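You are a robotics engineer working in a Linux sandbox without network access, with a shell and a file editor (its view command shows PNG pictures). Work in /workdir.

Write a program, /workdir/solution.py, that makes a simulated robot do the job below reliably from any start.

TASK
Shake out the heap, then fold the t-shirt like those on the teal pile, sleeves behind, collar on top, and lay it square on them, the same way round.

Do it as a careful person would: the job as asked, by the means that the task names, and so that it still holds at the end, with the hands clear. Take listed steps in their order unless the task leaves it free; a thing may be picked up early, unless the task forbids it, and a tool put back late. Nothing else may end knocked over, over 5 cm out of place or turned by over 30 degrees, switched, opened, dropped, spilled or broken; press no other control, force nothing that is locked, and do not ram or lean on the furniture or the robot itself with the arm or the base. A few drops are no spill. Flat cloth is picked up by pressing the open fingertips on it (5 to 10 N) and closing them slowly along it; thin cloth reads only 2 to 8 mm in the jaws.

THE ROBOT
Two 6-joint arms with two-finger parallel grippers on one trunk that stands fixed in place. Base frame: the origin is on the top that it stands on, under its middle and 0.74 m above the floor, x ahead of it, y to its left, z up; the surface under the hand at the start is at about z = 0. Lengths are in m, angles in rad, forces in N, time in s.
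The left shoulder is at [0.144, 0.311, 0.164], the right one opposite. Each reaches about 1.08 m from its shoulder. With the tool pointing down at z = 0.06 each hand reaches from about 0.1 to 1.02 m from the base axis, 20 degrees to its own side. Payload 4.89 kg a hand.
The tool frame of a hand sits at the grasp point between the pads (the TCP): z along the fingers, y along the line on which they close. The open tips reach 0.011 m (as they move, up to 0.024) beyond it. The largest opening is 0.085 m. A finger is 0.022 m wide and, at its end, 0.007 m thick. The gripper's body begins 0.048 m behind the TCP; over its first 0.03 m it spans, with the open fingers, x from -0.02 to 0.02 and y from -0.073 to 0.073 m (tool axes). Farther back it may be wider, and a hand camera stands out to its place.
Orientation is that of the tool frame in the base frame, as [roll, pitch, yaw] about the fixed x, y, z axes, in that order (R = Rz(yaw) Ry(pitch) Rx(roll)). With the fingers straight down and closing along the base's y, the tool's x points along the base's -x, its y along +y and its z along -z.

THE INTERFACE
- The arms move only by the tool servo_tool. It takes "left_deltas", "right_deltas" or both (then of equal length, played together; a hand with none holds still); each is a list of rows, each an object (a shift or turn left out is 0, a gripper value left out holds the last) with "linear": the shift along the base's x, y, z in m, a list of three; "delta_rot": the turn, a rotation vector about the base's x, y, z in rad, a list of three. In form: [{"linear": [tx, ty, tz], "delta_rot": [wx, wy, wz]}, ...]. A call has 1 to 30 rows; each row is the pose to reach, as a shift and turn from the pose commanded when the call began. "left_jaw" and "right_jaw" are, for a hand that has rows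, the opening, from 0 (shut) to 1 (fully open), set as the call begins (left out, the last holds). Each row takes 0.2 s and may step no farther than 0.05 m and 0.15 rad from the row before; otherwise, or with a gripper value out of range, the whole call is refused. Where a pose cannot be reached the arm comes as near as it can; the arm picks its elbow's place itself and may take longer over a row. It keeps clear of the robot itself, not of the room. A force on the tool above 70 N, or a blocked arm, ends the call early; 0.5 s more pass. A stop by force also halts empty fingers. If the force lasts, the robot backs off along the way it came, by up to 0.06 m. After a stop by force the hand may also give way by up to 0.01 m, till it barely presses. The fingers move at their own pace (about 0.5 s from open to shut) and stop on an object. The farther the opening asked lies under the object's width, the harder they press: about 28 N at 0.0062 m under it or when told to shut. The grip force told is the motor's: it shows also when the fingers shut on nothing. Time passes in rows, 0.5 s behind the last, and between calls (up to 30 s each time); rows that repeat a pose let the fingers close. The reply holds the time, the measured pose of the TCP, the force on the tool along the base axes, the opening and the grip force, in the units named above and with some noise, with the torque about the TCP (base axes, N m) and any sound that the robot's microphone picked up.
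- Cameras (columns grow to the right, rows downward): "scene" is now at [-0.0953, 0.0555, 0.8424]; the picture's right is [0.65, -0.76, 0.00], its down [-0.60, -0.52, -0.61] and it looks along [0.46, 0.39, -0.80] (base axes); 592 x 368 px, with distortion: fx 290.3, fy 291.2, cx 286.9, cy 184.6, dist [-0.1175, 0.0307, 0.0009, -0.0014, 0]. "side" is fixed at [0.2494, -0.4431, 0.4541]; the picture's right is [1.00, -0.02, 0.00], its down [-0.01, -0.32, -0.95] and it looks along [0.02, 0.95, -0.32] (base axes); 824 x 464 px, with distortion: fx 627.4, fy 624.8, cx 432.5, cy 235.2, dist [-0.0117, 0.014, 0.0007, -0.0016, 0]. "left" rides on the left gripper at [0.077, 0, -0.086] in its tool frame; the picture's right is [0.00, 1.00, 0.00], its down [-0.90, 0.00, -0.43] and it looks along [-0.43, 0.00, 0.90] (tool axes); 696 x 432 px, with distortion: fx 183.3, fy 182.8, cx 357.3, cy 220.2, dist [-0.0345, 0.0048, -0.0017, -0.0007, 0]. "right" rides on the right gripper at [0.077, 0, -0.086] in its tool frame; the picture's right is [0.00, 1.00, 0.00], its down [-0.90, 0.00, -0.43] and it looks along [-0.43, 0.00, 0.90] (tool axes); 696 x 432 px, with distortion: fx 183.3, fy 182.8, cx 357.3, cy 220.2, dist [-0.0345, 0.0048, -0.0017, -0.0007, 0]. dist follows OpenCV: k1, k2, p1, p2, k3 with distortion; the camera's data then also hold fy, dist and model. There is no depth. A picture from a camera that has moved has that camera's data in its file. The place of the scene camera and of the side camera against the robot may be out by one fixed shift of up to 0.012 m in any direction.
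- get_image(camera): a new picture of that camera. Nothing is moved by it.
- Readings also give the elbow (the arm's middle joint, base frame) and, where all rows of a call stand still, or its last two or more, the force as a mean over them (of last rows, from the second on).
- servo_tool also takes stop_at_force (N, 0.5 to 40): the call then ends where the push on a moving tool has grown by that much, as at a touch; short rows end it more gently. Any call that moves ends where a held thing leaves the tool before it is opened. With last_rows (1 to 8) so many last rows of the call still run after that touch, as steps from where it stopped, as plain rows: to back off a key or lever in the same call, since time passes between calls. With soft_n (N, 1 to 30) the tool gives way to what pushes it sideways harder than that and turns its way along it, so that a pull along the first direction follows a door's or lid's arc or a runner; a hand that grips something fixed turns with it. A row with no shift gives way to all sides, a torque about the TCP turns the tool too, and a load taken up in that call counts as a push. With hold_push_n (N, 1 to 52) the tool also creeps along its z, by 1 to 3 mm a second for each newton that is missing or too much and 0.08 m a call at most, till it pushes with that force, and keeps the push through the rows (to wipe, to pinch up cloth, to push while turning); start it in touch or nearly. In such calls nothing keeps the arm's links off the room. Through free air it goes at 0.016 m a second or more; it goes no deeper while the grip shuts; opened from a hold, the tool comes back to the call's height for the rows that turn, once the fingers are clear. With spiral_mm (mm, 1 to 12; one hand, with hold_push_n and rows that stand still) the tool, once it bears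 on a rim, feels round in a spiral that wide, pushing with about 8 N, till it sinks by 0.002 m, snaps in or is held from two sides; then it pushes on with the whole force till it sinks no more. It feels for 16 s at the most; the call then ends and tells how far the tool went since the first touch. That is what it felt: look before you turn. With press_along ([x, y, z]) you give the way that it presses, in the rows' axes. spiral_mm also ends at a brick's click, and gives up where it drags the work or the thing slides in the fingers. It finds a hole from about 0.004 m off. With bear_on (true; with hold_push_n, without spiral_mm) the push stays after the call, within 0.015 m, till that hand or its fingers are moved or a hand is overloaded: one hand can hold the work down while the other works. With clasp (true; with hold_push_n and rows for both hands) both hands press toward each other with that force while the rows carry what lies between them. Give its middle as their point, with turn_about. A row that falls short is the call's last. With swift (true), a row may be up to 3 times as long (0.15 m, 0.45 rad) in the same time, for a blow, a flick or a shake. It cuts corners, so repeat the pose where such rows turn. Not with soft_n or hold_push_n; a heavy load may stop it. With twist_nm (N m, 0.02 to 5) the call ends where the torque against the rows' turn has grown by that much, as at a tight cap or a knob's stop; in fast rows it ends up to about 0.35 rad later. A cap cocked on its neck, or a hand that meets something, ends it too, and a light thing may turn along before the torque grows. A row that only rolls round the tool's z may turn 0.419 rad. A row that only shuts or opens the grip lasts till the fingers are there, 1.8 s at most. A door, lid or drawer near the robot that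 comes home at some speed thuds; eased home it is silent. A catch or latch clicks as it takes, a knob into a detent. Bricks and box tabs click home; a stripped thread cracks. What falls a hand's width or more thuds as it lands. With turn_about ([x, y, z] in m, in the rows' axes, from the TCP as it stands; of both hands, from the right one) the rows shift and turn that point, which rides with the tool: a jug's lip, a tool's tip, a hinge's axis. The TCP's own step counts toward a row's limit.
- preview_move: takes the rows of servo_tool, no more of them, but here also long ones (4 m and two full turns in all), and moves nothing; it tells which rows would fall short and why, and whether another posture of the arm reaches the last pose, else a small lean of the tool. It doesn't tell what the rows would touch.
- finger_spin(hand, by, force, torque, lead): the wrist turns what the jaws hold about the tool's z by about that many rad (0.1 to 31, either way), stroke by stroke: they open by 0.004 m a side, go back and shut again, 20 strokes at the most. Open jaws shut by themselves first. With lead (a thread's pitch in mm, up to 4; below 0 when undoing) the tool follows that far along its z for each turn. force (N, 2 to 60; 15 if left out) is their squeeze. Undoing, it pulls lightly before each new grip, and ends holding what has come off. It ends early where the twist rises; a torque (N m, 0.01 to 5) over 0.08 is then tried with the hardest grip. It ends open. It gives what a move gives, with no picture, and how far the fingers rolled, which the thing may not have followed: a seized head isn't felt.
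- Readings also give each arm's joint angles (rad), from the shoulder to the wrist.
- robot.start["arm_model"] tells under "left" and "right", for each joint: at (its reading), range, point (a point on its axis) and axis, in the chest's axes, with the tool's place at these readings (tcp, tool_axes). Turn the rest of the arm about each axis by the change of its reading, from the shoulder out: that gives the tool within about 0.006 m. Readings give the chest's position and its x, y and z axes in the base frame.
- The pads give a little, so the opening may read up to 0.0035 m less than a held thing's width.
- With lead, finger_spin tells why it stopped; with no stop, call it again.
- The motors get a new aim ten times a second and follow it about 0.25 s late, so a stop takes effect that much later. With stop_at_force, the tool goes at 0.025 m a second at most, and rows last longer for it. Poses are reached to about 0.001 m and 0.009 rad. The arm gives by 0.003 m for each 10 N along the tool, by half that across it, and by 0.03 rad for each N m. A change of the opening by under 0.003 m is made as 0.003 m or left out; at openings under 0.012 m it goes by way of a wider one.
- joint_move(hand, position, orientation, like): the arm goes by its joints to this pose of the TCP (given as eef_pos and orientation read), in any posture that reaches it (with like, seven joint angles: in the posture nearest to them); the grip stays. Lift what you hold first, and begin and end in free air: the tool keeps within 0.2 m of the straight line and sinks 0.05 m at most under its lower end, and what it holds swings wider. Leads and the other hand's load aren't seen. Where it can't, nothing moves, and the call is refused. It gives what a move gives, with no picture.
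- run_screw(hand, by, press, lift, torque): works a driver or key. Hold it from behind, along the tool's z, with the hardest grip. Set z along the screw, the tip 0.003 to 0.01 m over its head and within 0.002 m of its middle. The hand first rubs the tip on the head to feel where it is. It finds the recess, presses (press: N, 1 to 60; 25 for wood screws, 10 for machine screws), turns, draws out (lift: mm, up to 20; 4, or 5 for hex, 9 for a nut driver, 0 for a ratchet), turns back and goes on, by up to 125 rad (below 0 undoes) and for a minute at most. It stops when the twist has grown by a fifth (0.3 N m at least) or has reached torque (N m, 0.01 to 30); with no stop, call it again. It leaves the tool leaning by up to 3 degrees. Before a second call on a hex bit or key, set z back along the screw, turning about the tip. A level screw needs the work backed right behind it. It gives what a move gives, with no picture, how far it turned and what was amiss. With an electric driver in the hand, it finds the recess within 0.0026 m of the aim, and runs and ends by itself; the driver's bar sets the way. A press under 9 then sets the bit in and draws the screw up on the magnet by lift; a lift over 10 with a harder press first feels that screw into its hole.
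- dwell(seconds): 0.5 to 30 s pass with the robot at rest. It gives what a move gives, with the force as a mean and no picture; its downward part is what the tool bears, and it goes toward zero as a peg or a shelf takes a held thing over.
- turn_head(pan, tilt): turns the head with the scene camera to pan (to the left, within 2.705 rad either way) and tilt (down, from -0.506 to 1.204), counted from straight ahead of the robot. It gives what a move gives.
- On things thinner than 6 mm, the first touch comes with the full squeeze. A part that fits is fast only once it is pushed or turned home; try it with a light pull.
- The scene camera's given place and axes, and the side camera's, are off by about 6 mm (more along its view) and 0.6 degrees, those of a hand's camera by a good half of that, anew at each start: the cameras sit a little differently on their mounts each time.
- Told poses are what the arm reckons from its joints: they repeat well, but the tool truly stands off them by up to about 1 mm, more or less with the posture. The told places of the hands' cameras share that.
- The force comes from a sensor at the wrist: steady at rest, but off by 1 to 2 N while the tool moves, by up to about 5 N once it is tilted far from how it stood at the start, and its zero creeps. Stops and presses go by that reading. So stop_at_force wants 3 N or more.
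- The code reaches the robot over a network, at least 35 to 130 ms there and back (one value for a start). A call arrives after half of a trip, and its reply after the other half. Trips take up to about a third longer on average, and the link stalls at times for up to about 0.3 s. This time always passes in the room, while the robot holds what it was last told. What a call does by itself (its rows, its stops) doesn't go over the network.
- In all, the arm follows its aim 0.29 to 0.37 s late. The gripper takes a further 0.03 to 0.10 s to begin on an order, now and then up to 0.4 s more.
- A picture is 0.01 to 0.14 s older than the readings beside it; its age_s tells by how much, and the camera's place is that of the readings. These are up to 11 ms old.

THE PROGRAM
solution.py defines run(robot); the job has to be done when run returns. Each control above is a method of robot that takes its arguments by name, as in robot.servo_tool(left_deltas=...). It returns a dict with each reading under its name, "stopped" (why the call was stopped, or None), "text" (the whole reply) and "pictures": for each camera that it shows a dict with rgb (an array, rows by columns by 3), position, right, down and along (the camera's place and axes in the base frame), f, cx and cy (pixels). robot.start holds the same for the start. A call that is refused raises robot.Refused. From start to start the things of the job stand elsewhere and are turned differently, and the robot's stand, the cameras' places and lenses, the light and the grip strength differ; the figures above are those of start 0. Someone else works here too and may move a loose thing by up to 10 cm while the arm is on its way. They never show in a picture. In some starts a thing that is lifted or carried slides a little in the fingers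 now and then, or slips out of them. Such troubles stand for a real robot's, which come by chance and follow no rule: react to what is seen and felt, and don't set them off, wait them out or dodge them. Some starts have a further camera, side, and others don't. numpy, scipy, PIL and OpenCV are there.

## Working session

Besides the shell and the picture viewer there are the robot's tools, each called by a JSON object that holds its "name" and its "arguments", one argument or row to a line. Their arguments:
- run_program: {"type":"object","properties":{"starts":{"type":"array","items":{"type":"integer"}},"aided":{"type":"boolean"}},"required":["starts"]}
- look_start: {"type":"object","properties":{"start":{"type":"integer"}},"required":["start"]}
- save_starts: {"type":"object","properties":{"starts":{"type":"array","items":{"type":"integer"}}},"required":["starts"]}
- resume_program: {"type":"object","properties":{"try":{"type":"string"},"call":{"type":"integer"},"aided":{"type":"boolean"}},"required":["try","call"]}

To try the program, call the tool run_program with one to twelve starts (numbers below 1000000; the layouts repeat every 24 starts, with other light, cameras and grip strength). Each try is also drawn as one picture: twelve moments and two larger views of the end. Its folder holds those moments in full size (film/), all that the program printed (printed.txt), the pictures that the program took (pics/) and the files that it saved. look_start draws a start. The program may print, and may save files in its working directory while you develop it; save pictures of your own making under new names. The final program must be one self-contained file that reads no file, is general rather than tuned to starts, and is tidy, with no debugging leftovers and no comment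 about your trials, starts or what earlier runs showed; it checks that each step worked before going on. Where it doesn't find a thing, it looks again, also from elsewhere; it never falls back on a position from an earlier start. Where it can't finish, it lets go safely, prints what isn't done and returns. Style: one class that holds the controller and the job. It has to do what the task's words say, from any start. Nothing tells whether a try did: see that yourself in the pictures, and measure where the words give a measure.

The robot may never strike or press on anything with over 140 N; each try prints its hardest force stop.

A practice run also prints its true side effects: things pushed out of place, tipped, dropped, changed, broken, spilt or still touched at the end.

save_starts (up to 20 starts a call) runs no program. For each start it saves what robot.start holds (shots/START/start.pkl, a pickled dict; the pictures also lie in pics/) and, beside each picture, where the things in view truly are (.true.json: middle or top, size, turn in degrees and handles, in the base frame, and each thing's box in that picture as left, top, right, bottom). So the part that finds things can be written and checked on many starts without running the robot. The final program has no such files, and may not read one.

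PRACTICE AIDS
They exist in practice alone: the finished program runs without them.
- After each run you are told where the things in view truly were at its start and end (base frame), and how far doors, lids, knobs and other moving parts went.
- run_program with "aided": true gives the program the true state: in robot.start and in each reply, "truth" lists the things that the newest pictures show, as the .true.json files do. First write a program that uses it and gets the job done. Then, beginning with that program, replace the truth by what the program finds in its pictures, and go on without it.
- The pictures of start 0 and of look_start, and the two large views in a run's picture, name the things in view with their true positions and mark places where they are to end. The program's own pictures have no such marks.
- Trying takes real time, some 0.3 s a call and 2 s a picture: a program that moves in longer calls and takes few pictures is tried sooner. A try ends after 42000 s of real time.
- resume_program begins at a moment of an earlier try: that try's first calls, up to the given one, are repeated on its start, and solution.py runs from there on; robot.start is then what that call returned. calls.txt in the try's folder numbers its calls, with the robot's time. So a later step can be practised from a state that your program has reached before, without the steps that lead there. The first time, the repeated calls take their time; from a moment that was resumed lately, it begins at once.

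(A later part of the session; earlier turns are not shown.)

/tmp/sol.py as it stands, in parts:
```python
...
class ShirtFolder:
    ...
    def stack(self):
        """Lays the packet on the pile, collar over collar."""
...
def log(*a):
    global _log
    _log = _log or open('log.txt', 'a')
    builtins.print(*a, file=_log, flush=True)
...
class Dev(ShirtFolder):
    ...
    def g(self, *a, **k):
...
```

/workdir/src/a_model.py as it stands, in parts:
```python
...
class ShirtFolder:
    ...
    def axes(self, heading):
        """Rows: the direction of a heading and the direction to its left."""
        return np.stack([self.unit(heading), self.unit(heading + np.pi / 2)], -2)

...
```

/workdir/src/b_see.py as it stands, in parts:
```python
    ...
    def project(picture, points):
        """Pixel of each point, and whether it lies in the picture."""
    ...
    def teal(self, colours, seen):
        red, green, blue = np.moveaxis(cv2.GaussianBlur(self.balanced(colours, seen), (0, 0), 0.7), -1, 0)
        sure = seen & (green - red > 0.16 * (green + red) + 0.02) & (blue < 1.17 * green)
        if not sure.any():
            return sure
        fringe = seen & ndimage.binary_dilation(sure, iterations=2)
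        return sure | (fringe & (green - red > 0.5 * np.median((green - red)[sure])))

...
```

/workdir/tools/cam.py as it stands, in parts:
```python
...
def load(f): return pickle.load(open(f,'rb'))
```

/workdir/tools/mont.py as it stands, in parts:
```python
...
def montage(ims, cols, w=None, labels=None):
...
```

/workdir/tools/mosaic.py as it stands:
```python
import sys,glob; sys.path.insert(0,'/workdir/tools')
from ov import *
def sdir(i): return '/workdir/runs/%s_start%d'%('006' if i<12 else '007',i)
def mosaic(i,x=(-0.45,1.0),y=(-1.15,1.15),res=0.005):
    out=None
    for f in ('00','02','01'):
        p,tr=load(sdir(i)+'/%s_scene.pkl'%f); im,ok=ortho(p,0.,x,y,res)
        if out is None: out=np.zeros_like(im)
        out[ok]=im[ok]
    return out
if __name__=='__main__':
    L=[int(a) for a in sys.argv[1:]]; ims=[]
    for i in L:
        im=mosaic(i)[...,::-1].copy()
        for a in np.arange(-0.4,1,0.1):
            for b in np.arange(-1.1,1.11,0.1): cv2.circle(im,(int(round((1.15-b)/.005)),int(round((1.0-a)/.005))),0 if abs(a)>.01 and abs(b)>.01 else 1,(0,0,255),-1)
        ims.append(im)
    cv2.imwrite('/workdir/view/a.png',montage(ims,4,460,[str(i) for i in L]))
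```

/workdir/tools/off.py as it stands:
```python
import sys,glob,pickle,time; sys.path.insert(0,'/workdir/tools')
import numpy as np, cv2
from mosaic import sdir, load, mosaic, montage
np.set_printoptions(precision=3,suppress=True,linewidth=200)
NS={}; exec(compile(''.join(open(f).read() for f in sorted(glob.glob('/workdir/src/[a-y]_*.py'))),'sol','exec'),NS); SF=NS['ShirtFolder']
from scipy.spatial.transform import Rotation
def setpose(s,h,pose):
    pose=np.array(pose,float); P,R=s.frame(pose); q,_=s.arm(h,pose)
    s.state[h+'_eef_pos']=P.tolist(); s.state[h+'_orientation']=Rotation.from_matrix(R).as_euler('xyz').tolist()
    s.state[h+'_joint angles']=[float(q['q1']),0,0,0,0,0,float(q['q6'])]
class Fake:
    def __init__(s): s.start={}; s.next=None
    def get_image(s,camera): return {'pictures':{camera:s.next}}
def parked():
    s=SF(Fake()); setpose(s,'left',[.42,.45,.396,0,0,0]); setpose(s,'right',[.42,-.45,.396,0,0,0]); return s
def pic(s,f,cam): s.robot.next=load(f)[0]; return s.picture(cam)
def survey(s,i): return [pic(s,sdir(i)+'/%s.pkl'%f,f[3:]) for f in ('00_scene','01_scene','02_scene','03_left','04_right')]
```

```bash
cd /workdir && sed -n 55,150p src/b_see.py; sed -n 1,50p src/d_plan.py
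```

```text
        return self.remount(picture, self.mounts.get(camera, np.zeros(6)))

    def plan_view(self, picture, centre, reach, z=0.004, cell=CELL):
        """The picture redrawn on a level grid: its points, their colours, and which are in sight."""
        steps = np.arange(-reach, reach, cell)
        grid = np.stack(np.meshgrid(centre[0] + steps, centre[1] + steps, indexing="ij"), -1)
        points = np.concatenate([grid, np.full(grid.shape[:2] + (1,), z)], -1)
        u, v, inside = self.project(picture, points)
        colours = cv2.remap(picture["rgb"].astype("f4"), u.astype("f4"), v.astype("f4"), cv2.INTER_LINEAR)
        coarse = points[::3, ::3]
        blocked = self.hidden(picture["position"], coarse.reshape(-1, 3), *picture["screens"])
        blocked = np.kron(blocked.reshape(coarse.shape[:2]), np.ones((3, 3), bool))[:len(steps), :len(steps)]
        return grid, colours, inside & ~blocked

    @staticmethod
    def balanced(colours, seen):
        """Colours divided by that of the bare table, which is the commonest pale one."""
        sample = colours[seen]
        pale = sample[(np.ptp(sample, axis=1) < 0.3 * sample.max(1)) & (sample[:, 0] > 0.6 * sample[:, 0].mean())]
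        return colours / np.maximum(np.median(pale, 0), 1) if len(pale) else colours / 128

    def teal(self, colours, seen):
        red, green, blue = np.moveaxis(cv2.GaussianBlur(self.balanced(colours, seen), (0, 0), 0.7), -1, 0)
        sure = seen & (green - red > 0.16 * (green + red) + 0.02) & (blue < 1.17 * green)
        if not sure.any():
            return sure
        fringe = seen & ndimage.binary_dilation(sure, iterations=2)
        return sure | (fringe & (green - red > 0.5 * np.median((green - red)[sure])))

    def find_table(self, pictures):
        """The table's four sides as (outward normal, offset, whether a wall stands on it)."""
        places, slopes, tints = [], [], []
        for picture in pictures:
            grid, colours, seen = self.plan_view(picture, (0.3, 0), 1.2, 0, 0.005)
            logs = cv2.GaussianBlur(np.log(self.balanced(colours, seen) + 0.06), (0, 0), 1.0)
            near_cloth = ndimage.binary_dilation(self.teal(colours, seen), iterations=9)
            seen = ndimage.binary_erosion(seen, iterations=5) & ~near_cloth
            slope = np.stack(np.gradient(logs, axis=(0, 1)), -1)
            places.append(grid[seen])
            slopes.append((slope / (np.linalg.norm(slope, axis=(-1, -2), keepdims=True) + 0.2))[seen])
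            tints.append((logs[..., 0] - logs[..., 2])[seen])
        places, slopes, tints = (np.concatenate(x) for x in (places, slopes, tints))

        def edges(heading, keep):
            """Strength of long straight edges square to a heading, by offset in 5 mm steps."""
            bins = np.round(places[keep] @ self.unit(heading) / 0.005).astype(int) + 400
            across = slopes[keep] @ self.unit(heading)
            mean = np.array([np.bincount(bins, across[:, k], 800) for k in range(3)])
            mean /= np.bincount(bins, minlength=800) + 60
            return np.linalg.norm(mean - ndimage.median_filter(mean, (1, 31)), axis=0)

        def squareness(heading):
            return sum((edges(heading + k * np.pi / 2, np.s_[::3]) ** 2).sum() for k in (0, 1))

        def abreast(k):
            return np.all([places @ normals[k - j] < max(offsets[k - j], 0.2) for j in (1, 3)], 0)

        heading = max(np.radians(np.arange(0, 90, 1.5)), key=squareness)
        heading = max(heading + np.radians(np.arange(-1, 1.1, 0.25)), key=squareness)
        normals = [self.unit(heading + k * np.pi / 2) for k in range(4)]
        offsets, steps = np.full(4, 0.5), 0.005 * np.arange(-400, 400)
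        for k in list(range(4)) * 2:
            strength = edges(heading + k * np.pi / 2, abreast(k)) * (steps > max(ON_TABLE @ normals[k]))
            peaks = (strength > max(0.09, 0.3 * strength.max())) & (strength == ndimage.maximum_filter(strength, 5))
            offsets[k] = steps[peaks.argmax()] if peaks.any() else 1.0
        sides = []
        for k in range(4):
            beyond = abreast(k) & (abs(places @ normals[k] - offsets[k] - 0.14) < 0.11)
            open_side = beyond.sum() > 200 and np.mean(tints[beyond] > 0.2) > 0.35
            sides.append((normals[k], offsets[k], not open_side))
        return sides

    def on_table(self, points):
        """How far points lie inside the table's edges."""
        return np.min([offset - points[..., :2] @ normal for normal, offset, _ in self.table], 0)

    def blobs(self, grid, mask, least):
        """The patches of a mask that cover at least that area, largest first."""
        labels, count = ndimage.label(mask)
        areas = np.bincount(labels.ravel())[1:] * (grid[1, 0, 0] - grid[0, 0, 0]) ** 2
        return [labels == k + 1 for k in np.argsort(-areas) if areas[k] >= least]

    @staticmethod
    def hull(mask):
        corners = cv2.convexHull(cv2.findNonZero(mask.astype("u1")))
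        return cv2.fillConvexPoly(np.zeros(mask.shape, "u1"), corners, 1) > 0

    def box_round(self, points):
        """The least box round points."""
        heading = np.radians(cv2.minAreaRect((points * 1000).astype("f4"))[2])
        local = points @ self.axes(heading).T
        low, high = local.min(0), local.max(0)
        return {"centre": (low + high) / 2 @ self.axes(heading), "heading": heading, "size": high - low + CELL}

    def fit_box(self, points, heading, span=(0.12, 0.75)):
        """A box round points, lined up with their sides over a span of their length."""

    # ---------------------------------------------------------------- planning two-handed strokes

    def stroke(self, hand, tips, grips, turn=0.0, toward=0.0, tilt=0.0, roll=0.06, slide=None):
        """The ways in which a hand can pinch at the first of the tips and let go at the last.

        A grip is (heading from the pinch to the cloth's edge, cost): the fingers close along it, the
        outer one lower by roll. On the way the hand turns by turn, and should lean by tilt toward
        a heading that turns with it. A way begins above the pinch and ends drawn back, or slid
        along, and lifted."""
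        turn, tilt = (np.broadcast_to(x, len(tips)) for x in (turn, tilt))
        azimuth = self.angle(tips[0, :2] - SHOULDER[:2] * [1, SIDE[hand]]) + 0.3 * SIDE[hand]
        ways, costs, axes = [], [], []
        for outward, cost in grips:
            for yaw in outward + np.pi * np.arange(-4.5, 5):
                if abs(yaw + turn[[0, -1]] - azimuth).max() < 3.5:
                    lean = tilt[:, None] * self.unit(toward + turn) + roll * self.unit(outward + turn)
                    ways.append(np.c_[tips, yaw + turn, lean])
                    costs.append(cost + 0.03 * abs(yaw - azimuth))
                    axes.append(self.axes(outward))
        ways, axes = np.array(ways), np.array(axes)
        leans = self.ring((0.2, 0.42, 0.68, 0.95), 8)
        poses = np.repeat(ways[:, :, None], len(leans), 2)
        poses[..., 4:] += leans
        at_pinch = np.array([(roll + more, pitch) for pitch in np.linspace(-0.625, 0.625, 11) for more in (-0.08, 0, 0.1)])
        poses[:, 0, :, 4:] = at_pinch @ axes
        poses[:, 0, :, 2] += 0.011 * abs(at_pinch[:, 1]) + 0.03 * np.maximum(abs(at_pinch[:, 0]) - 0.06, 0)
        offsets = poses[..., 4:] - ways[:, :, None, 4:]
        cost = np.r_[2.0, [0.3] * (len(tips) - 2), 2.5][:, None] * (offsets ** 2).sum(-1)
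        cost[:, 0] += np.array(costs)[:, None] + 40 * (at_pinch[:, 0] - roll) ** 2
        back = poses[:, -1:].copy()
        fingers = self.frame(back)[1][..., 2]
        back[..., :3] += -0.04 * fingers if slide is None else slide + np.arccos(-fingers[..., 2:].clip(-1)) * [0, 0, 0.016]
        ends = [0, *range(len(tips)), -1, -1]
        return self.choices(hand, np.concatenate([poses[:, :1] + 1.5 * HOVER, poses, back, back + HOVER], 1), offsets[:, ends],
                            np.pad(cost, ((0, 0), (1, 2), (0, 0))), np.r_[20, [1.5] * (len(tips) - 1), 40, 3])

    def choices(self, hand, poses, offsets, cost, stiffness):
        """Poses by way, waypoint and lean, with what each costs and what each change of lean costs."""
        slack, spheres = self.slack(hand, poses)
        square = ((offsets[:, 1:, :, None] - offsets[:, :-1, None]) ** 2).sum(-1)
        change = square * np.reshape(stiffness, (-1, 1, 1)) + 30 * np.maximum(square - 0.3, 0)
        return {"poses": poses, "spheres": spheres.astype("f4"), "cost": cost + self.strain(slack), "change": change}

    def ease(self, paths):
        """Fills paths in by short steps, leaning the hands a little more where that keeps them clear."""
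        strokes = {}
        for hand, rows in self.fill(paths, 0.045, 0.1).items():
            leans = self.ring((0.05, 0.11, 0.19, 0.3), 8)
            offsets = np.zeros((1, len(rows), 1, 1)) + leans
```

```bash
cd /workdir; ls; ls tools; cat tools/ed.py tools/mk.sh; cat tools/fin.py tools/close.py tools/al.py
```

```text
old
pics
runs
shots
solution.py
src
start0
tools
view
al.py
allplans.sh
base.py
br.py
bundle.py
calib.py
calib2.py
calib3.py
cam.py
close.py
dev_place.py
down.py
e1.py
e25.py
e25b.py
ed.py
exp1.py
exp2.py
exp3.py
exp_head.py
fin.py
grid.py
hang.py
hemtest.py
hs.py
hs2.py
kin.py
last.sh
layouts.pkl
leans.py
lim.py
lim2.py
margin.py
mk.sh
mkset.py
mock.py
mont.py
mosaic.py
off.py
ov.py
places.py
plans.py
posture.py
pts.py
py
res.py
seq.py
set.pkl
show.py
sides.py
sleeves.py
stackplan.py
sv.py
t1.py
tab.py
tab2.py
tab3.py
tab4.py
tab5.py
tab6.py
tab7.py
tab8.py
tab9.py
tables.pkl
things.py
tr.py
truetables.pkl
truth.py
v.py
why.py
zoom.py
def sub(f,a,b):
    f='/workdir/src/'+f; t=open(f).read(); assert t.count(a)==1,(f,a,t.count(a)); open(f,'w').write(t.replace(a,b))
def cut(f,start,end,new):
    f='/workdir/src/'+f; t=open(f).read(); i=t.index(start); j=t.index(end,i) if end else len(t); open(f,'w').write(t[:i]+new+t[j:])
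export OMP_NUM_THREADS=1 OPENBLAS_NUM_THREADS=1; cd /workdir
a=(); b=(); i=0; for s in "$@"; do if ((i++%2)); then a+=($s); else b+=($s); fi; done
tools/py tools/mock.py ${a[@]} & tools/py tools/mock.py ${b[@]}; wait
for s in "$@"; do echo == $s $(grep -E "PLACE" /tmp/mock_start$s/log.txt | sed 's/np.float64//;s/array//')  $(grep -E "PLAN [a-z]" /tmp/mock_start$s/log.txt | awk '{print $4}');  grep -E "NEG|FAIL" /tmp/mock_start$s/log.txt | cut -c1-200; done
"""fin.py run [starts]: last check picture in the pile's frame, collar up, with the pile's outline and 1.5 cm beyond"""
from off import *
import os
from scipy import ndimage
s=parked(); ims=[];lab=[]; W=int(os.environ.get('W',400)); R=0.17
ds=sorted(glob.glob('/workdir/runs/'+sys.argv[1]+'*'),key=lambda d:int(d.split('start')[1]))
if len(sys.argv)>2: ds=[d for d in ds if d.split('start')[1] in sys.argv[2].split(',')]
for d in ds:
    fs=sorted(glob.glob(d+'/[0-9][0-9]_check_look.pkl'))
    for f in (fs if os.environ.get('ALL') else fs[-1:]):
        p=load(f)[0]; P=p['pile']; ax=s.axes(P['heading']); t=np.linspace(R,-R,W)
        loc=np.stack(np.meshgrid(t,t,indexing='ij'),-1); pts=np.concatenate([P['centre']+loc@ax,np.full((W,W,1),P["top"]+0.018)],-1)
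        u,v,ins=s.project(p,pts); col=cv2.remap(p['rgb'].astype('f4'),u.astype('f4'),v.astype('f4'),cv2.INTER_CUBIC)
        m=s.teal(col,ins); lb,n=ndimage.label(m); m=ndimage.binary_fill_holes(lb==np.bincount(lb[lb>0]).argmax()); q=loc[m]
        im=np.ascontiguousarray(np.clip(col*110/np.median(col[m][:,1]),0,255).astype('u1')[...,::-1])
        px=lambda a,b:(int((R-b)*W/2/R),int((R-a)*W/2/R))
        h=np.array([0.226,0.184])/2
        for e,c in ((0,(0,255,255)),(0.015,(0,0,255))): cv2.rectangle(im,px(*(h+e)),px(*-(h+e)),c,1)
        cv2.line(im,px(R,0),px(R-0.04,0),(0,0,255))
        over=1000*np.r_[q[:,0].max()-h[0],-q[:,0].min()-h[0],q[:,1].max()-h[1],-q[:,1].min()-h[1]]
        txt='top %.0f bot %.0f L %.0f R %.0f'%tuple(over); print(d.split('start')[1],txt,'cam h %.2f off %.2f'%(p['position'][2],np.linalg.norm(p['position'][:2]-P['centre'])))
        cv2.putText(im,txt,(4,W-6),0,0.5,(0,0,200)); ims.append(im); lab.append(d.split('start')[1])
cv2.imwrite('/workdir/view/a.png',montage(ims,int(os.environ.get('C',4)),W,lab))
from off import *
s=parked(); ims=[];lab=[]
for n in sys.argv[2].split(','):
  d='/workdir/runs/%s_start%s'%(sys.argv[1],n); g=lambda k:sorted(glob.glob(d+'/*_'+k+'.pkl'))
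  for f in g('stack_hangsi')[-1:]+g('stack_hangsc')[-1:]+g('stack_downle')[-1:]+g('stack_downri')[-1:]+g('check_look')[:1]+g('check_look')[-1:]+g('check_endsi')[-1:]+g('check_endsc')[-1:]:
    p=load(f)[0]; c=np.r_[p['pile']['centre'],0.16 if 'hang' in f else 0.05]
    if 'hang' in f: c[:2]+=0.15*s.unit(p['pile']['heading'])
    z=c-p['position']; z/=np.linalg.norm(z); x=np.cross(z,[0,0,1] if abs(z[2])<0.95 else np.r_[s.unit(p['pile']['heading']),0]); x/=np.linalg.norm(x); y=np.cross(z,x); t=np.linspace(-.17,.17,440)
    u,v,ins=s.project(p,c+t[None,:,None]*x+t[:,None,None]*y); im=cv2.remap(p['rgb'],u.astype('f4'),v.astype('f4'),cv2.INTER_CUBIC)
    ims.append(np.clip(im[...,::-1]*1.5,0,255).astype('u1')); lab.append(n+' '+f.split('/')[-1][:-4])
cv2.imwrite('/workdir/view/a.png',montage(ims,4,440,lab))
"""al.py runs : aligned views (collar up) flat / first fold / strip / packet / on pile, and numbers"""
from off import *
import os,re
from scipy import ndimage
s=parked(); s.table=[(np.array([1.,0]),9,False)]
def view(fs,c,h,ra,rb,z,k=0.0016):
    loc=np.stack(np.meshgrid(np.arange(ra[0],ra[1],k),np.arange(-rb,rb,k),indexing='ij'),-1); P=c+loc@s.axes(h); P=np.concatenate([P,np.full(P.shape[:2]+(1,),z)],-1)
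    out=np.zeros(P.shape,'f4'); seen=np.zeros(P.shape[:2],bool); M=seen.copy()
    for f in fs:
        p=load(f)[0]; u,v,ins=s.project(p,P); col=cv2.remap(p['rgb'].astype('f4'),u.astype('f4'),v.astype('f4'),cv2.INTER_CUBIC)
        ins&=~s.hidden(p['position'],P.reshape(-1,3),*p['screens']).reshape(ins.shape); m=s.teal(col,ins); new=ins&~seen
        out[new]=(col*140/np.median(col[m][:,1]))[new]; M|=m&new; seen|=ins
    lb,n=ndimage.label(M); M=ndimage.binary_fill_holes(lb==np.bincount(lb[lb>0]).argmax())
    return np.ascontiguousarray(np.clip(out,0,255).astype('u1')[...,::-1]),loc[M]
def groups(d):
    fs=sorted(glob.glob(d+'/*.pkl'),key=lambda f:int(os.path.basename(f).split('_')[0])); G={}; prev=None
    for f in fs:
        k=os.path.basename(f).split('_',1)[1][:-4]
        if k=='check_look' and k in G and 'stack_look' in G and G[k][0]>G['stack_look'][0]: continue
        if k!=prev: G[k]=[]
        G[k].append(f); prev=k
    return G
rows=[]
for run in sys.argv[1].split(','):
  for d in sorted(glob.glob('/workdir/runs/'+run+'*')):
    G=groups(d); L=open(d+'/log.txt').read()
    if 'check_look' not in G or 'FLAT' not in L: continue
    c,h,ln=eval(re.findall('FLAT (.*)',L)[-1].replace('array','np.array'))
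    bx=lambda n:[float(x) for x in re.findall(r'-?\d+\.\d*',re.findall('BOX %s (.*)'%n,L)[-1])]
    a,qa=view(G['spread_out_look'],c,h,(-.24,.06),.28,.004); b,qb=view(G['fold_side_look'],c,h,(-.24,.06),.28,.004); b=b[:,:270]
    B=bx('halve'); e,qe=view(G['halve_look'],np.array(B[:2]),B[2],(-.24,.06),.13,.008)
    K=bx('stack'); f,qf=view(G['stack_look'][1:],np.array(K[:2]),K[2],(-.13,.17),.13,.012)
    P=load(G['check_look'][0])[0]['pile']; g,qg=view(G['check_look'][:1],P['centre'],P['heading']+np.pi,(-.15,.15),.14,P['top']+0.018); g=np.ascontiguousarray(g[:,::-1])
    ck=re.findall(r'CHECK .* left \[(.*?)\]',L.split('STEP stack')[-1])[0]; left=np.array(ck.split(),float); off=left[[0,3,4]].mean()+ (left[3:].mean()-left[1:3].mean())*0.8
    w=-qg[(qg[:,0]<0)][:,1]; ws=qe[qe[:,0]<-0.05][:,1]
    tip=[qe[np.where(sg*qe[:,1]>0.02,qe[:,0]-0.2*sg*qe[:,1]*(abs(qe[:,1])<0.07),1).argmin(),1] for sg in (1,-1)]; t=np.mean(tip)
    r=1000*np.array([qa[:,1].max(),-qa[:,1].min(),ws.max()-t,-ws.min()+t,np.ptp(qf[qf[:,0]<0][:,1]),w.max()-off,-w.min()+off,np.ptp(w),off])
    name=os.path.basename(d).replace('start',''); print(name,'reach %3.0f %3.0f  strip %3.0f %3.0f packet %3.0f final %3.0f %3.0f = %3.0f off %3.0f'%tuple(r),flush=True)
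    H=min(len(x) for x in (a,b,e,f,g)); im=np.ascontiguousarray(np.hstack([x[:H] for x in (a,b,e,f,g)])); cv2.putText(im,name+' w%.0f'%r[7],(2,14),0,0.5,(0,0,255)); rows.append((r,name,im))
pickle.dump(rows,open('/tmp/al.pkl','wb')); rows.sort(key=lambda x:-x[0][7])
for o,part in (('a',rows[:9]),('b',rows[-9:])): cv2.imwrite('/workdir/view/%s.png'%o,np.vstack([x[2] for x in part]))
R=np.array([x[0] for x in rows]); print(R.mean(0),R.std(0)); print(np.corrcoef(R.T).round(2))
```

```bash
cd /workdir; tools/py tools/fin.py 043; df -h . | tail -1; ls runs | tail -30
```

```text
1179 top 4 bot 7 L -4 R 9 cam h 0.38 off 0.00
1182 top 2 bot 2 L -5 R 7 cam h 0.38 off 0.00
1183 top 4 bot -3 L 3 R -3 cam h 0.37 off 0.00
1185 top 7 bot -0 L 6 R 14 cam h 0.38 off 0.00
1189 top 7 bot 1 L 2 R 8 cam h 0.38 off 0.00
1190 top 10 bot 6 L 5 R 6 cam h 0.39 off 0.00
1191 top 10 bot 1 L -3 R 2 cam h 0.38 off 0.00
1192 top 4 bot 2 L -5 R 13 cam h 0.38 off 0.00
1195 top 2 bot 4 L -5 R 4 cam h 0.38 off 0.00
1197 top -6 bot 7 L -1 R 0 cam h 0.38 off 0.00
1199 top 8 bot -4 L -0 R 7 cam h 0.38 off 0.00
/dev/vda        252G   12G   71G  14% /
041_start1161
041_start1162
041_start1166
041_start1169
041_start1171
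041_start1172
042_start1154
042_start1157
042_start1159
042_start1163
042_start1164
042_start1165
042_start1167
042_start1168
042_start1170
042_start1173
042_start1174
042_start1175
043_start1179
043_start1181
043_start1182
043_start1183
043_start1185
043_start1189
043_start1190
043_start1191
043_start1192
043_start1195
043_start1197
043_start1199
```

View /workdir/view/a.png

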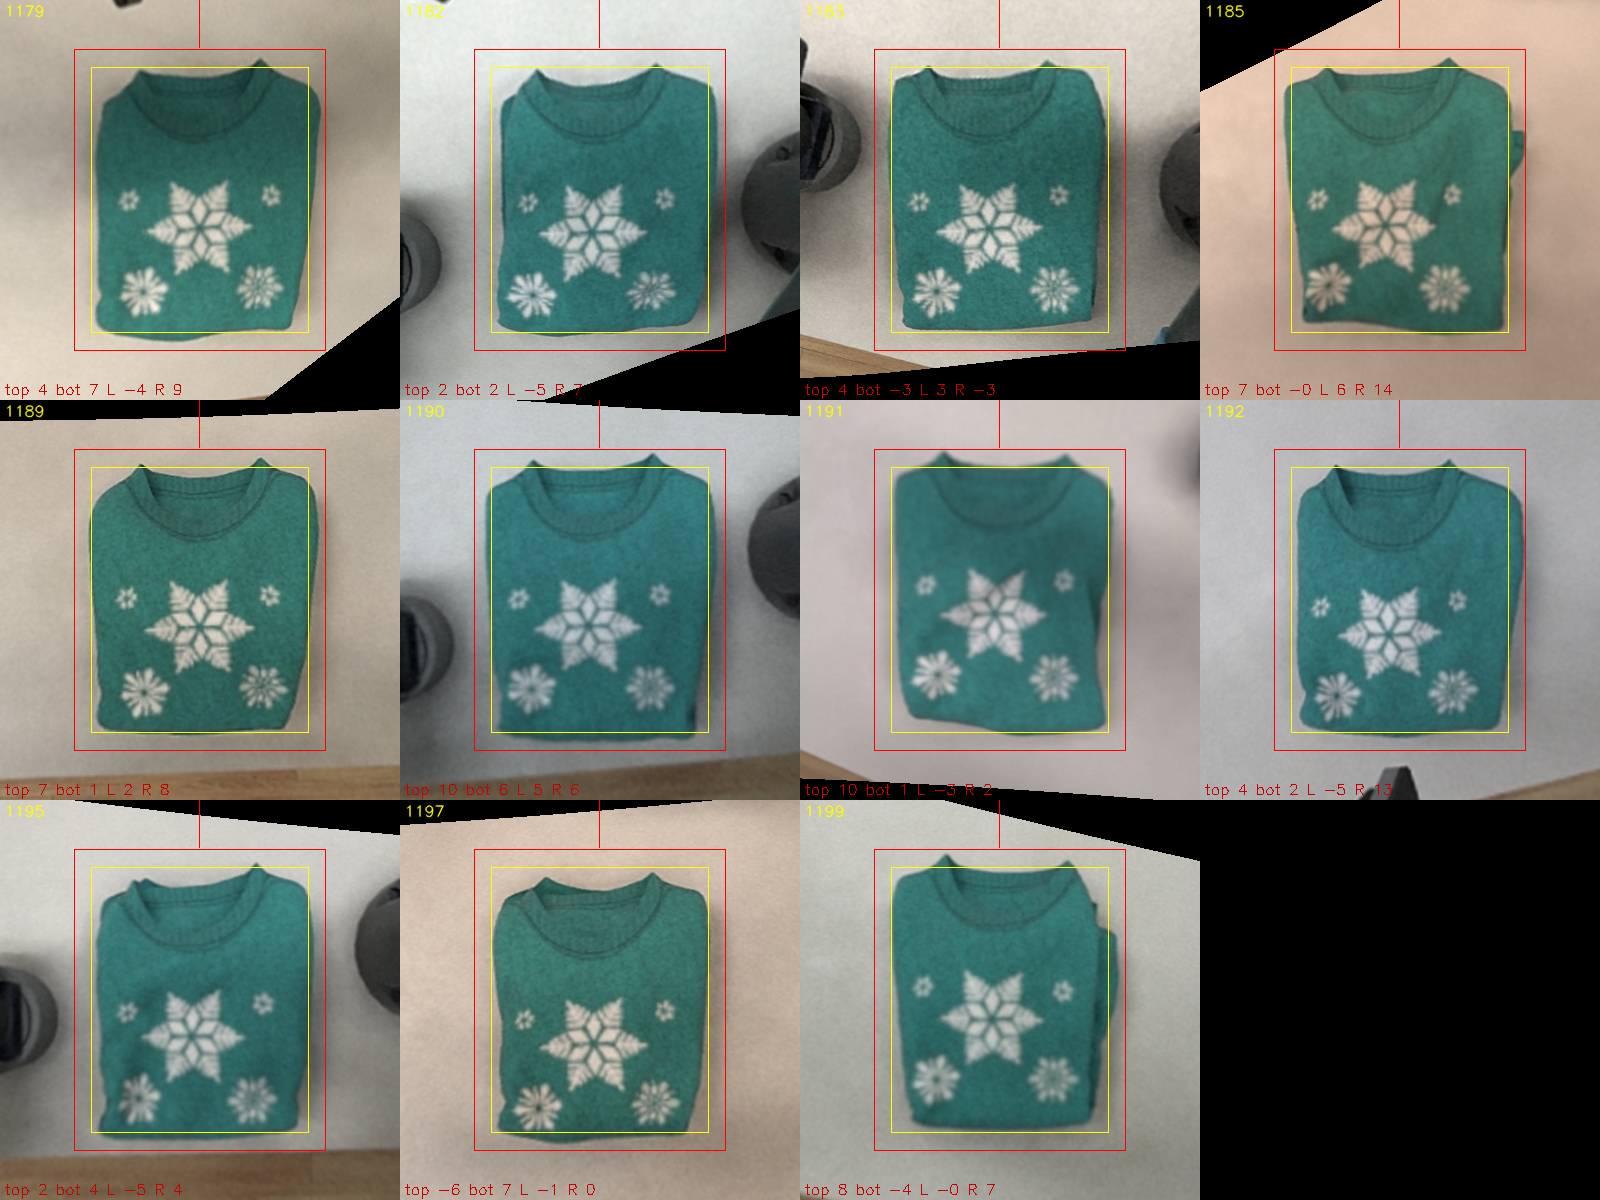

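```bash
cd /workdir && cat tools/off.py | head -60; cat tools/seq.py; for n in 1185 1199; do grep -E "PLAN|BOX|SIZE|CHECK|BRUSH|PLACE|FLAT|DRIFT" runs/043_start$n/log.txt | tail -32 | cut -c1-220; echo; done
```

```text
import sys,glob,pickle,time; sys.path.insert(0,'/workdir/tools')
import numpy as np, cv2
from mosaic import sdir, load, mosaic, montage
np.set_printoptions(precision=3,suppress=True,linewidth=200)
NS={}; exec(compile(''.join(open(f).read() for f in sorted(glob.glob('/workdir/src/[a-y]_*.py'))),'sol','exec'),NS); SF=NS['ShirtFolder']
from scipy.spatial.transform import Rotation
def setpose(s,h,pose):
    pose=np.array(pose,float); P,R=s.frame(pose); q,_=s.arm(h,pose)
    s.state[h+'_eef_pos']=P.tolist(); s.state[h+'_orientation']=Rotation.from_matrix(R).as_euler('xyz').tolist()
    s.state[h+'_joint angles']=[float(q['q1']),0,0,0,0,0,float(q['q6'])]
class Fake:
    def __init__(s): s.start={}; s.next=None
    def get_image(s,camera): return {'pictures':{camera:s.next}}
def parked():
    s=SF(Fake()); setpose(s,'left',[.42,.45,.396,0,0,0]); setpose(s,'right',[.42,-.45,.396,0,0,0]); return s
def pic(s,f,cam): s.robot.next=load(f)[0]; return s.picture(cam)
def survey(s,i): return [pic(s,sdir(i)+'/%s.pkl'%f,f[3:]) for f in ('00_scene','01_scene','02_scene','03_left','04_right')]
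"""seq.py run starts [W] [C]: every look picture that a pinch was planned from, with the true corners (hem red, cuffs blue, neck white)"""
from off import *
import os,re
s=parked(); W=int(sys.argv[3]) if len(sys.argv)>3 else 300; C=int(sys.argv[4]) if len(sys.argv)>4 else 6; ims=[];lab=[]; R=0.33
for n in sys.argv[2].split(','):
    d='/workdir/runs/%s_start%s'%(sys.argv[1],n); T=[eval(l[6:]) for l in open(d+'/log.txt') if l.startswith('TRUTH')]
    fs=sorted(glob.glob(d+'/*.pkl'),key=lambda f:int(os.path.basename(f).split('_')[0])); fs=[f for f in fs if re.search('_look|downle|downri',f)]
    for k,f in enumerate(fs):
        p=load(f)[0]
        if not ('marks' in p or f==fs[-1]) or not re.search(os.environ.get('M','.'),f): continue
        c=p['position'][:2]; t=[x for x in (T[k] if len(T)==len(fs) else []) if 'snow' in x['name']]
        if t: c=np.array(t[0]['centre'][:2])
        g,col,seen=s.plan_view(p,c,R,0.004,2*R/W); m=s.teal(col,seen); im=np.ascontiguousarray(np.clip(col*150/np.median(col[m][:,1]) if m.any() else col,0,255).astype('u1')[::-1,::-1,::-1])
        px=lambda q:(int((c[1]+R-q[1])*W/2/R),int((c[0]+R-q[0])*W/2/R))
        for j,q in p.get('marks',[]):
            if not j: cv2.drawMarker(im,px(q),(255,0,255),0,10,2)
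        if t:
            for q,cc in zip(t[0]['own_corners']+[t[0]['neck']],[(0,0,255)]*2+[(255,0,0)]*2+[(0,255,255)]): cv2.circle(im,px(q),3,cc,1)
        cv2.putText(im,'c %.2f %.2f'%tuple(c),(2,W-4),0,0.4,(0,0,255)); ims.append(im); lab.append(n+' '+os.path.basename(f)[:9])
cv2.imwrite('/workdir/view/'+os.environ.get('O','a')+'.png',montage(ims,C,W,lab))
PLAN   left slack 0.016 [ 0.129 -0.143  0.005 -2.342  0.131  0.221] [-0.006 -0.26   0.04  -2.012 -0.196  0.167] spin 19 leans 0.26 0.26
PLAN   right slack 0.030 [ 0.241 -0.31   0.006  0.557  0.35   0.147] [ 0.304 -0.497  0.04   0.887  0.046 -0.238] spin 19 leans 0.38 0.24
PLAN turn_over cost 2.3 apart 0.013
PLAN   left slack 0.024 [ 0.202 -0.112 -0.002 -3.817  0.038  0.047] [ 0.237 -0.419  0.012 -2.888  0.282  0.355] spin 53 leans 0.06 0.45
PLAN   right slack 0.026 [ 0.414 -0.282 -0.002 -0.676  0.038  0.047] [ 0.504 -0.35   0.012  0.254  0.405  0.058] spin 53 leans 0.06 0.41
FLAT (array([ 0.322, -0.243]), np.float64(-1.2303077499636157), np.float64(0.429783944248024))
FLAT (array([ 0.322, -0.243]), np.float64(-1.2303077499636157), np.float64(0.429783944248024))
PLAN fold_side cost 0.7 apart 0.009
PLAN   left slack 0.059 [ 0.493 -0.089 -0.002 -1.23   0.057  0.02 ] [ 0.299 -0.157  0.015 -1.23  -0.368 -0.039] spin 0 leans 0.06 0.37
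PLAN   right slack 0.015 [ 0.518 -0.384 -0.002 -1.23   0.057  0.02 ] [ 0.436 -0.413  0.015 -1.23  -0.309 -0.18 ] spin 0 leans 0.06 0.36
DRIFT 1 [0.013 0.01 ] (array([ 0.322, -0.243]), np.float64(-1.2303077499636157))
SIZE fold_side [0.44  0.312]
PLAN fold_side cost 2.6 apart 0.007
PLAN   left slack 0.019 [ 0.106 -0.221  0.001 -1.23  -0.14   0.216] [ 0.283 -0.159  0.015 -1.23   0.509  0.18 ] spin 0 leans 0.26 0.54
PLAN   right slack 0.023 [ 0.286 -0.469  0.005 -1.23   0.152 -0.609] [ 0.333 -0.452  0.015 -1.23   0.509  0.18 ] spin 0 leans 0.63 0.54
DRIFT -1 [0.019 0.021] (array([ 0.322, -0.243]), np.float64(-1.2303077499636157))
BOX halve [ 0.316 -0.257] -1.239 [0.437 0.168]
SIZE halve [0.437 0.175]
PLAN halve cost 6.2 apart 0.013
PLAN   left slack 0.022 [ 0.437 -0.424  0.003 -2.31   0.381  0.329] [ 0.328 -0.11   0.03  -2.31   0.023  0.574] spin 0 leans 0.50 0.57
PLAN   right slack 0.009 [ 0.325 -0.463 -0.002  0.332  0.02  -0.057] [ 0.217 -0.148  0.03   0.332 -0.343  0.416] spin 0 leans 0.06 0.54
BOX stack [ 0.291 -0.17 ] -1.166 [0.214 0.174]
SIZE stack [0.214 0.18 ]
PLAN stack cost 6.4 apart 0.009
PLAN   left slack 0.026 [ 0.267 -0.272 -0.002  0.404  0.028 -0.064] [ 0.436  0.182  0.076 -1.509 -0.291  0.132] spin -110 leans 0.07 0.32
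PLAN   right slack 0.047 [ 0.381 -0.223  0.011  0.404  0.673  0.016] [ 0.444  0.058  0.076 -1.509  0.147 -0.306] spin -110 leans 0.67 0.34
CHECK 244.1 over 0.020 along [0.01  0.013 0.017 0.006 0.013] left [0.019 0.012 0.013 0.019 0.021] scores [0.809 0.869 0.955 0.916 0.969] aside 0.016
BRUSH (-0.07, 0) (-0.008, 0)
CHECK 253.2 over 0.020 along [0.008 0.011 0.014 0.005 0.012] left [0.017 0.01  0.013 0.018 0.02 ] scores [0.84  0.9   0.966 0.942 0.966] aside 0.015
BRUSH (0.055, np.float64(0.007405507155199154)) (0, np.float64(-0.01981101431039831))
CHECK 262.9 over 0.018 along [0.013 0.015 0.015 0.01  0.013] left [0.01  0.007 0.011 0.009 0.012] scores [0.918 0.913 0.955 0.968 0.945] aside 0.002
CHECK 264.6 over 0.018 along [0.013 0.015 0.015 0.01  0.013] left [0.01  0.008 0.011 0.009 0.012] scores [0.918 0.913 0.956 0.968 0.944] aside 0.002

PLACE [ 0.36 -0.23] -1.26 cpu 542
PLAN shake_out cost 3.5 apart 0.006
PLAN   left slack 0.023 [ 0.241 -0.223  0.006 -2.722  0.318  0.208] [-0.017 -0.264  0.04  -1.808 -0.2    0.156] spin 52 leans 0.38 0.25
PLAN   right slack 0.018 [ 0.294 -0.418  0.005  0.265  0.257  0.008] [ 0.343 -0.413  0.04   1.179  0.197 -0.164] spin 52 leans 0.26 0.26
PLAN turn_over cost 1.2 apart 0.015
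PLAN   left slack 0.017 [ 0.147 -0.08  -0.002 -3.489  0.02   0.056] [ 0.279 -0.423  0.012 -2.835 -0.018  0.477] spin 38 leans 0.06 0.48
PLAN   right slack 0.015 [ 0.398 -0.171 -0.002 -0.348  0.02   0.056] [ 0.537 -0.342  0.012  0.307 -0.018  0.057] spin 38 leans 0.06 0.06
FLAT (array([ 0.358, -0.258]), np.float64(-1.1939703395140873), np.float64(0.4298511834472121))
FLAT (array([ 0.358, -0.258]), np.float64(-1.1939703395140873), np.float64(0.4298511834472121))
PLAN fold_side cost 0.4 apart 0.028
PLAN   left slack 0.061 [ 0.506 -0.113 -0.002 -1.194  0.056  0.022] [ 0.355 -0.173  0.015 -1.194 -0.361 -0.057] spin 0 leans 0.06 0.37
PLAN   right slack 0.023 [ 0.552 -0.391 -0.002 -1.194  0.056  0.022] [ 0.484 -0.418  0.015 -1.194 -0.361 -0.34 ] spin 0 leans 0.06 0.50
DRIFT 1 [0.011 0.003] (array([ 0.358, -0.258]), np.float64(-1.1939703395140873))
SIZE fold_side [0.434 0.325]
PLAN fold_side cost 3.7 apart 0.003
PLAN   left slack 0.032 [ 0.138 -0.242  0.005 -1.794  0.08   0.623] [ 0.332 -0.165  0.015 -1.794  0.499  0.234] spin 0 leans 0.63 0.55
PLAN   right slack 0.039 [ 0.329 -0.482  0.003 -1.194  0.128 -0.487] [ 0.36  -0.47   0.015 -1.194  0.502  0.199] spin 0 leans 0.50 0.54
DRIFT -1 [0.012 0.02 ] (array([ 0.358, -0.258]), np.float64(-1.1939703395140873))
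BOX halve [ 0.371 -0.261] -1.332 [0.435 0.153]
SIZE halve [0.435 0.159]
PLAN halve cost 13.8 apart -0.008
PLAN   left slack 0.018 [ 0.367 -0.462  0.001 -0.261 -0.236  0.084] [ 0.29  -0.146  0.03  -0.261 -0.554  0.428] spin 0 leans 0.25 0.70
PLAN   right slack 0.055 [ 0.468 -0.438  0.003  0.239  0.5    0.06 ] [ 0.391 -0.121  0.03   0.239  0.316  0.427] spin 0 leans 0.50 0.53
BOX stack [ 0.347 -0.173] -1.352 [0.214 0.164]
SIZE stack [0.214 0.167]
PLAN stack cost 5.7 apart 0.005
PLAN   left slack 0.014 [ 0.31  -0.269  0.001  0.219 -0.229 -0.123] [ 0.397  0.181  0.076 -1.313 -0.286  0.103] spin -88 leans 0.26 0.30
PLAN   right slack 0.057 [ 0.421 -0.244  0.005  0.219  0.399 -0.065] [ 0.427  0.07   0.076 -1.313  0.152 -0.335] spin -88 leans 0.40 0.37
CHECK 247.1 over 0.015 along [0.022 0.024 0.024 0.022 0.018] left [0.004 0.002 0.003 0.005 0.004] scores [0.904 0.967 0.942 0.969 0.959] aside -0.002
BRUSH (-0.07, 0) (-0.008, 0)
CHECK 256.7 over 0.013 along [0.019 0.021 0.021 0.019 0.017] left [0.004 0.001 0.004 0.004 0.005] scores [0.937 0.955 0.953 0.978 0.974] aside -0.002
CHECK 258.6 over 0.013 along [0.019 0.021 0.021 0.019 0.017] left [0.004 0.001 0.004 0.004 0.005] scores [0.937 0.955 0.955 0.978 0.976] aside -0.002
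```

```bash
cd /workdir && cat > tools/pk.py <<'E'
"""pk.py run_start,...: strip, packet on the table, first and last view on the pile"""
from off import *
import os,re
s=parked(); ims=[];lab=[]; W=380
def view(f,c,h,R,z,flip=False):
    p=load(f)[0]; t=np.linspace(-R,R,W); loc=np.stack(np.meshgrid(t,t,indexing='ij'),-1); P=np.concatenate([c+loc@s.axes(h),np.full((W,W,1),z)],-1)
    u,v,ins=s.project(p,P); col=cv2.remap(p['rgb'].astype('f4'),u.astype('f4'),v.astype('f4'),cv2.INTER_CUBIC); m=s.teal(col,ins)
    im=np.ascontiguousarray(np.clip(((col/np.median(col[m][:,1]))**1.5)*150,0,255).astype('u1')[...,::-1])
    for j,q in p.get('marks',[]):
        a,b=(q-c)@s.axes(h).T; cv2.drawMarker(im,(int((b+R)*W/2/R),int((a+R)*W/2/R)),(255,0,255) if not j else (0,0,255),0,8,1)
    return im
for n in sys.argv[1].split(','):
    d=glob.glob('/workdir/runs/*_start'+n)[-1]; L=open(d+'/log.txt').read(); g=lambda k:sorted(glob.glob(d+'/*_'+k+'.pkl'))
    bx=lambda n:[float(x) for x in re.findall(r'-?\d+\.\d*',re.findall('BOX %s (.*)'%n,L)[-1])]
    B,K=bx('halve'),bx('stack'); P=load(g('check_look')[0])[0]['pile']
    ims+=[view(g('halve_look')[-1],np.array(B[:2]),B[2],.24,.008),view(g('stack_look')[-1],np.array(K[:2]),K[2],.15,.012)]+[view(f,P['centre'],P['heading']+np.pi,.15,P['top']+.018) for f in (g('check_look')[0],g('check_look')[-1])]; lab+=[n]*4
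cv2.imwrite('/workdir/view/a.png',montage(ims,4,W,lab))
E
tools/py tools/pk.py 1185,1199,1161,1192 2>&1 | grep -v Warn
```

```text
(no output)
```

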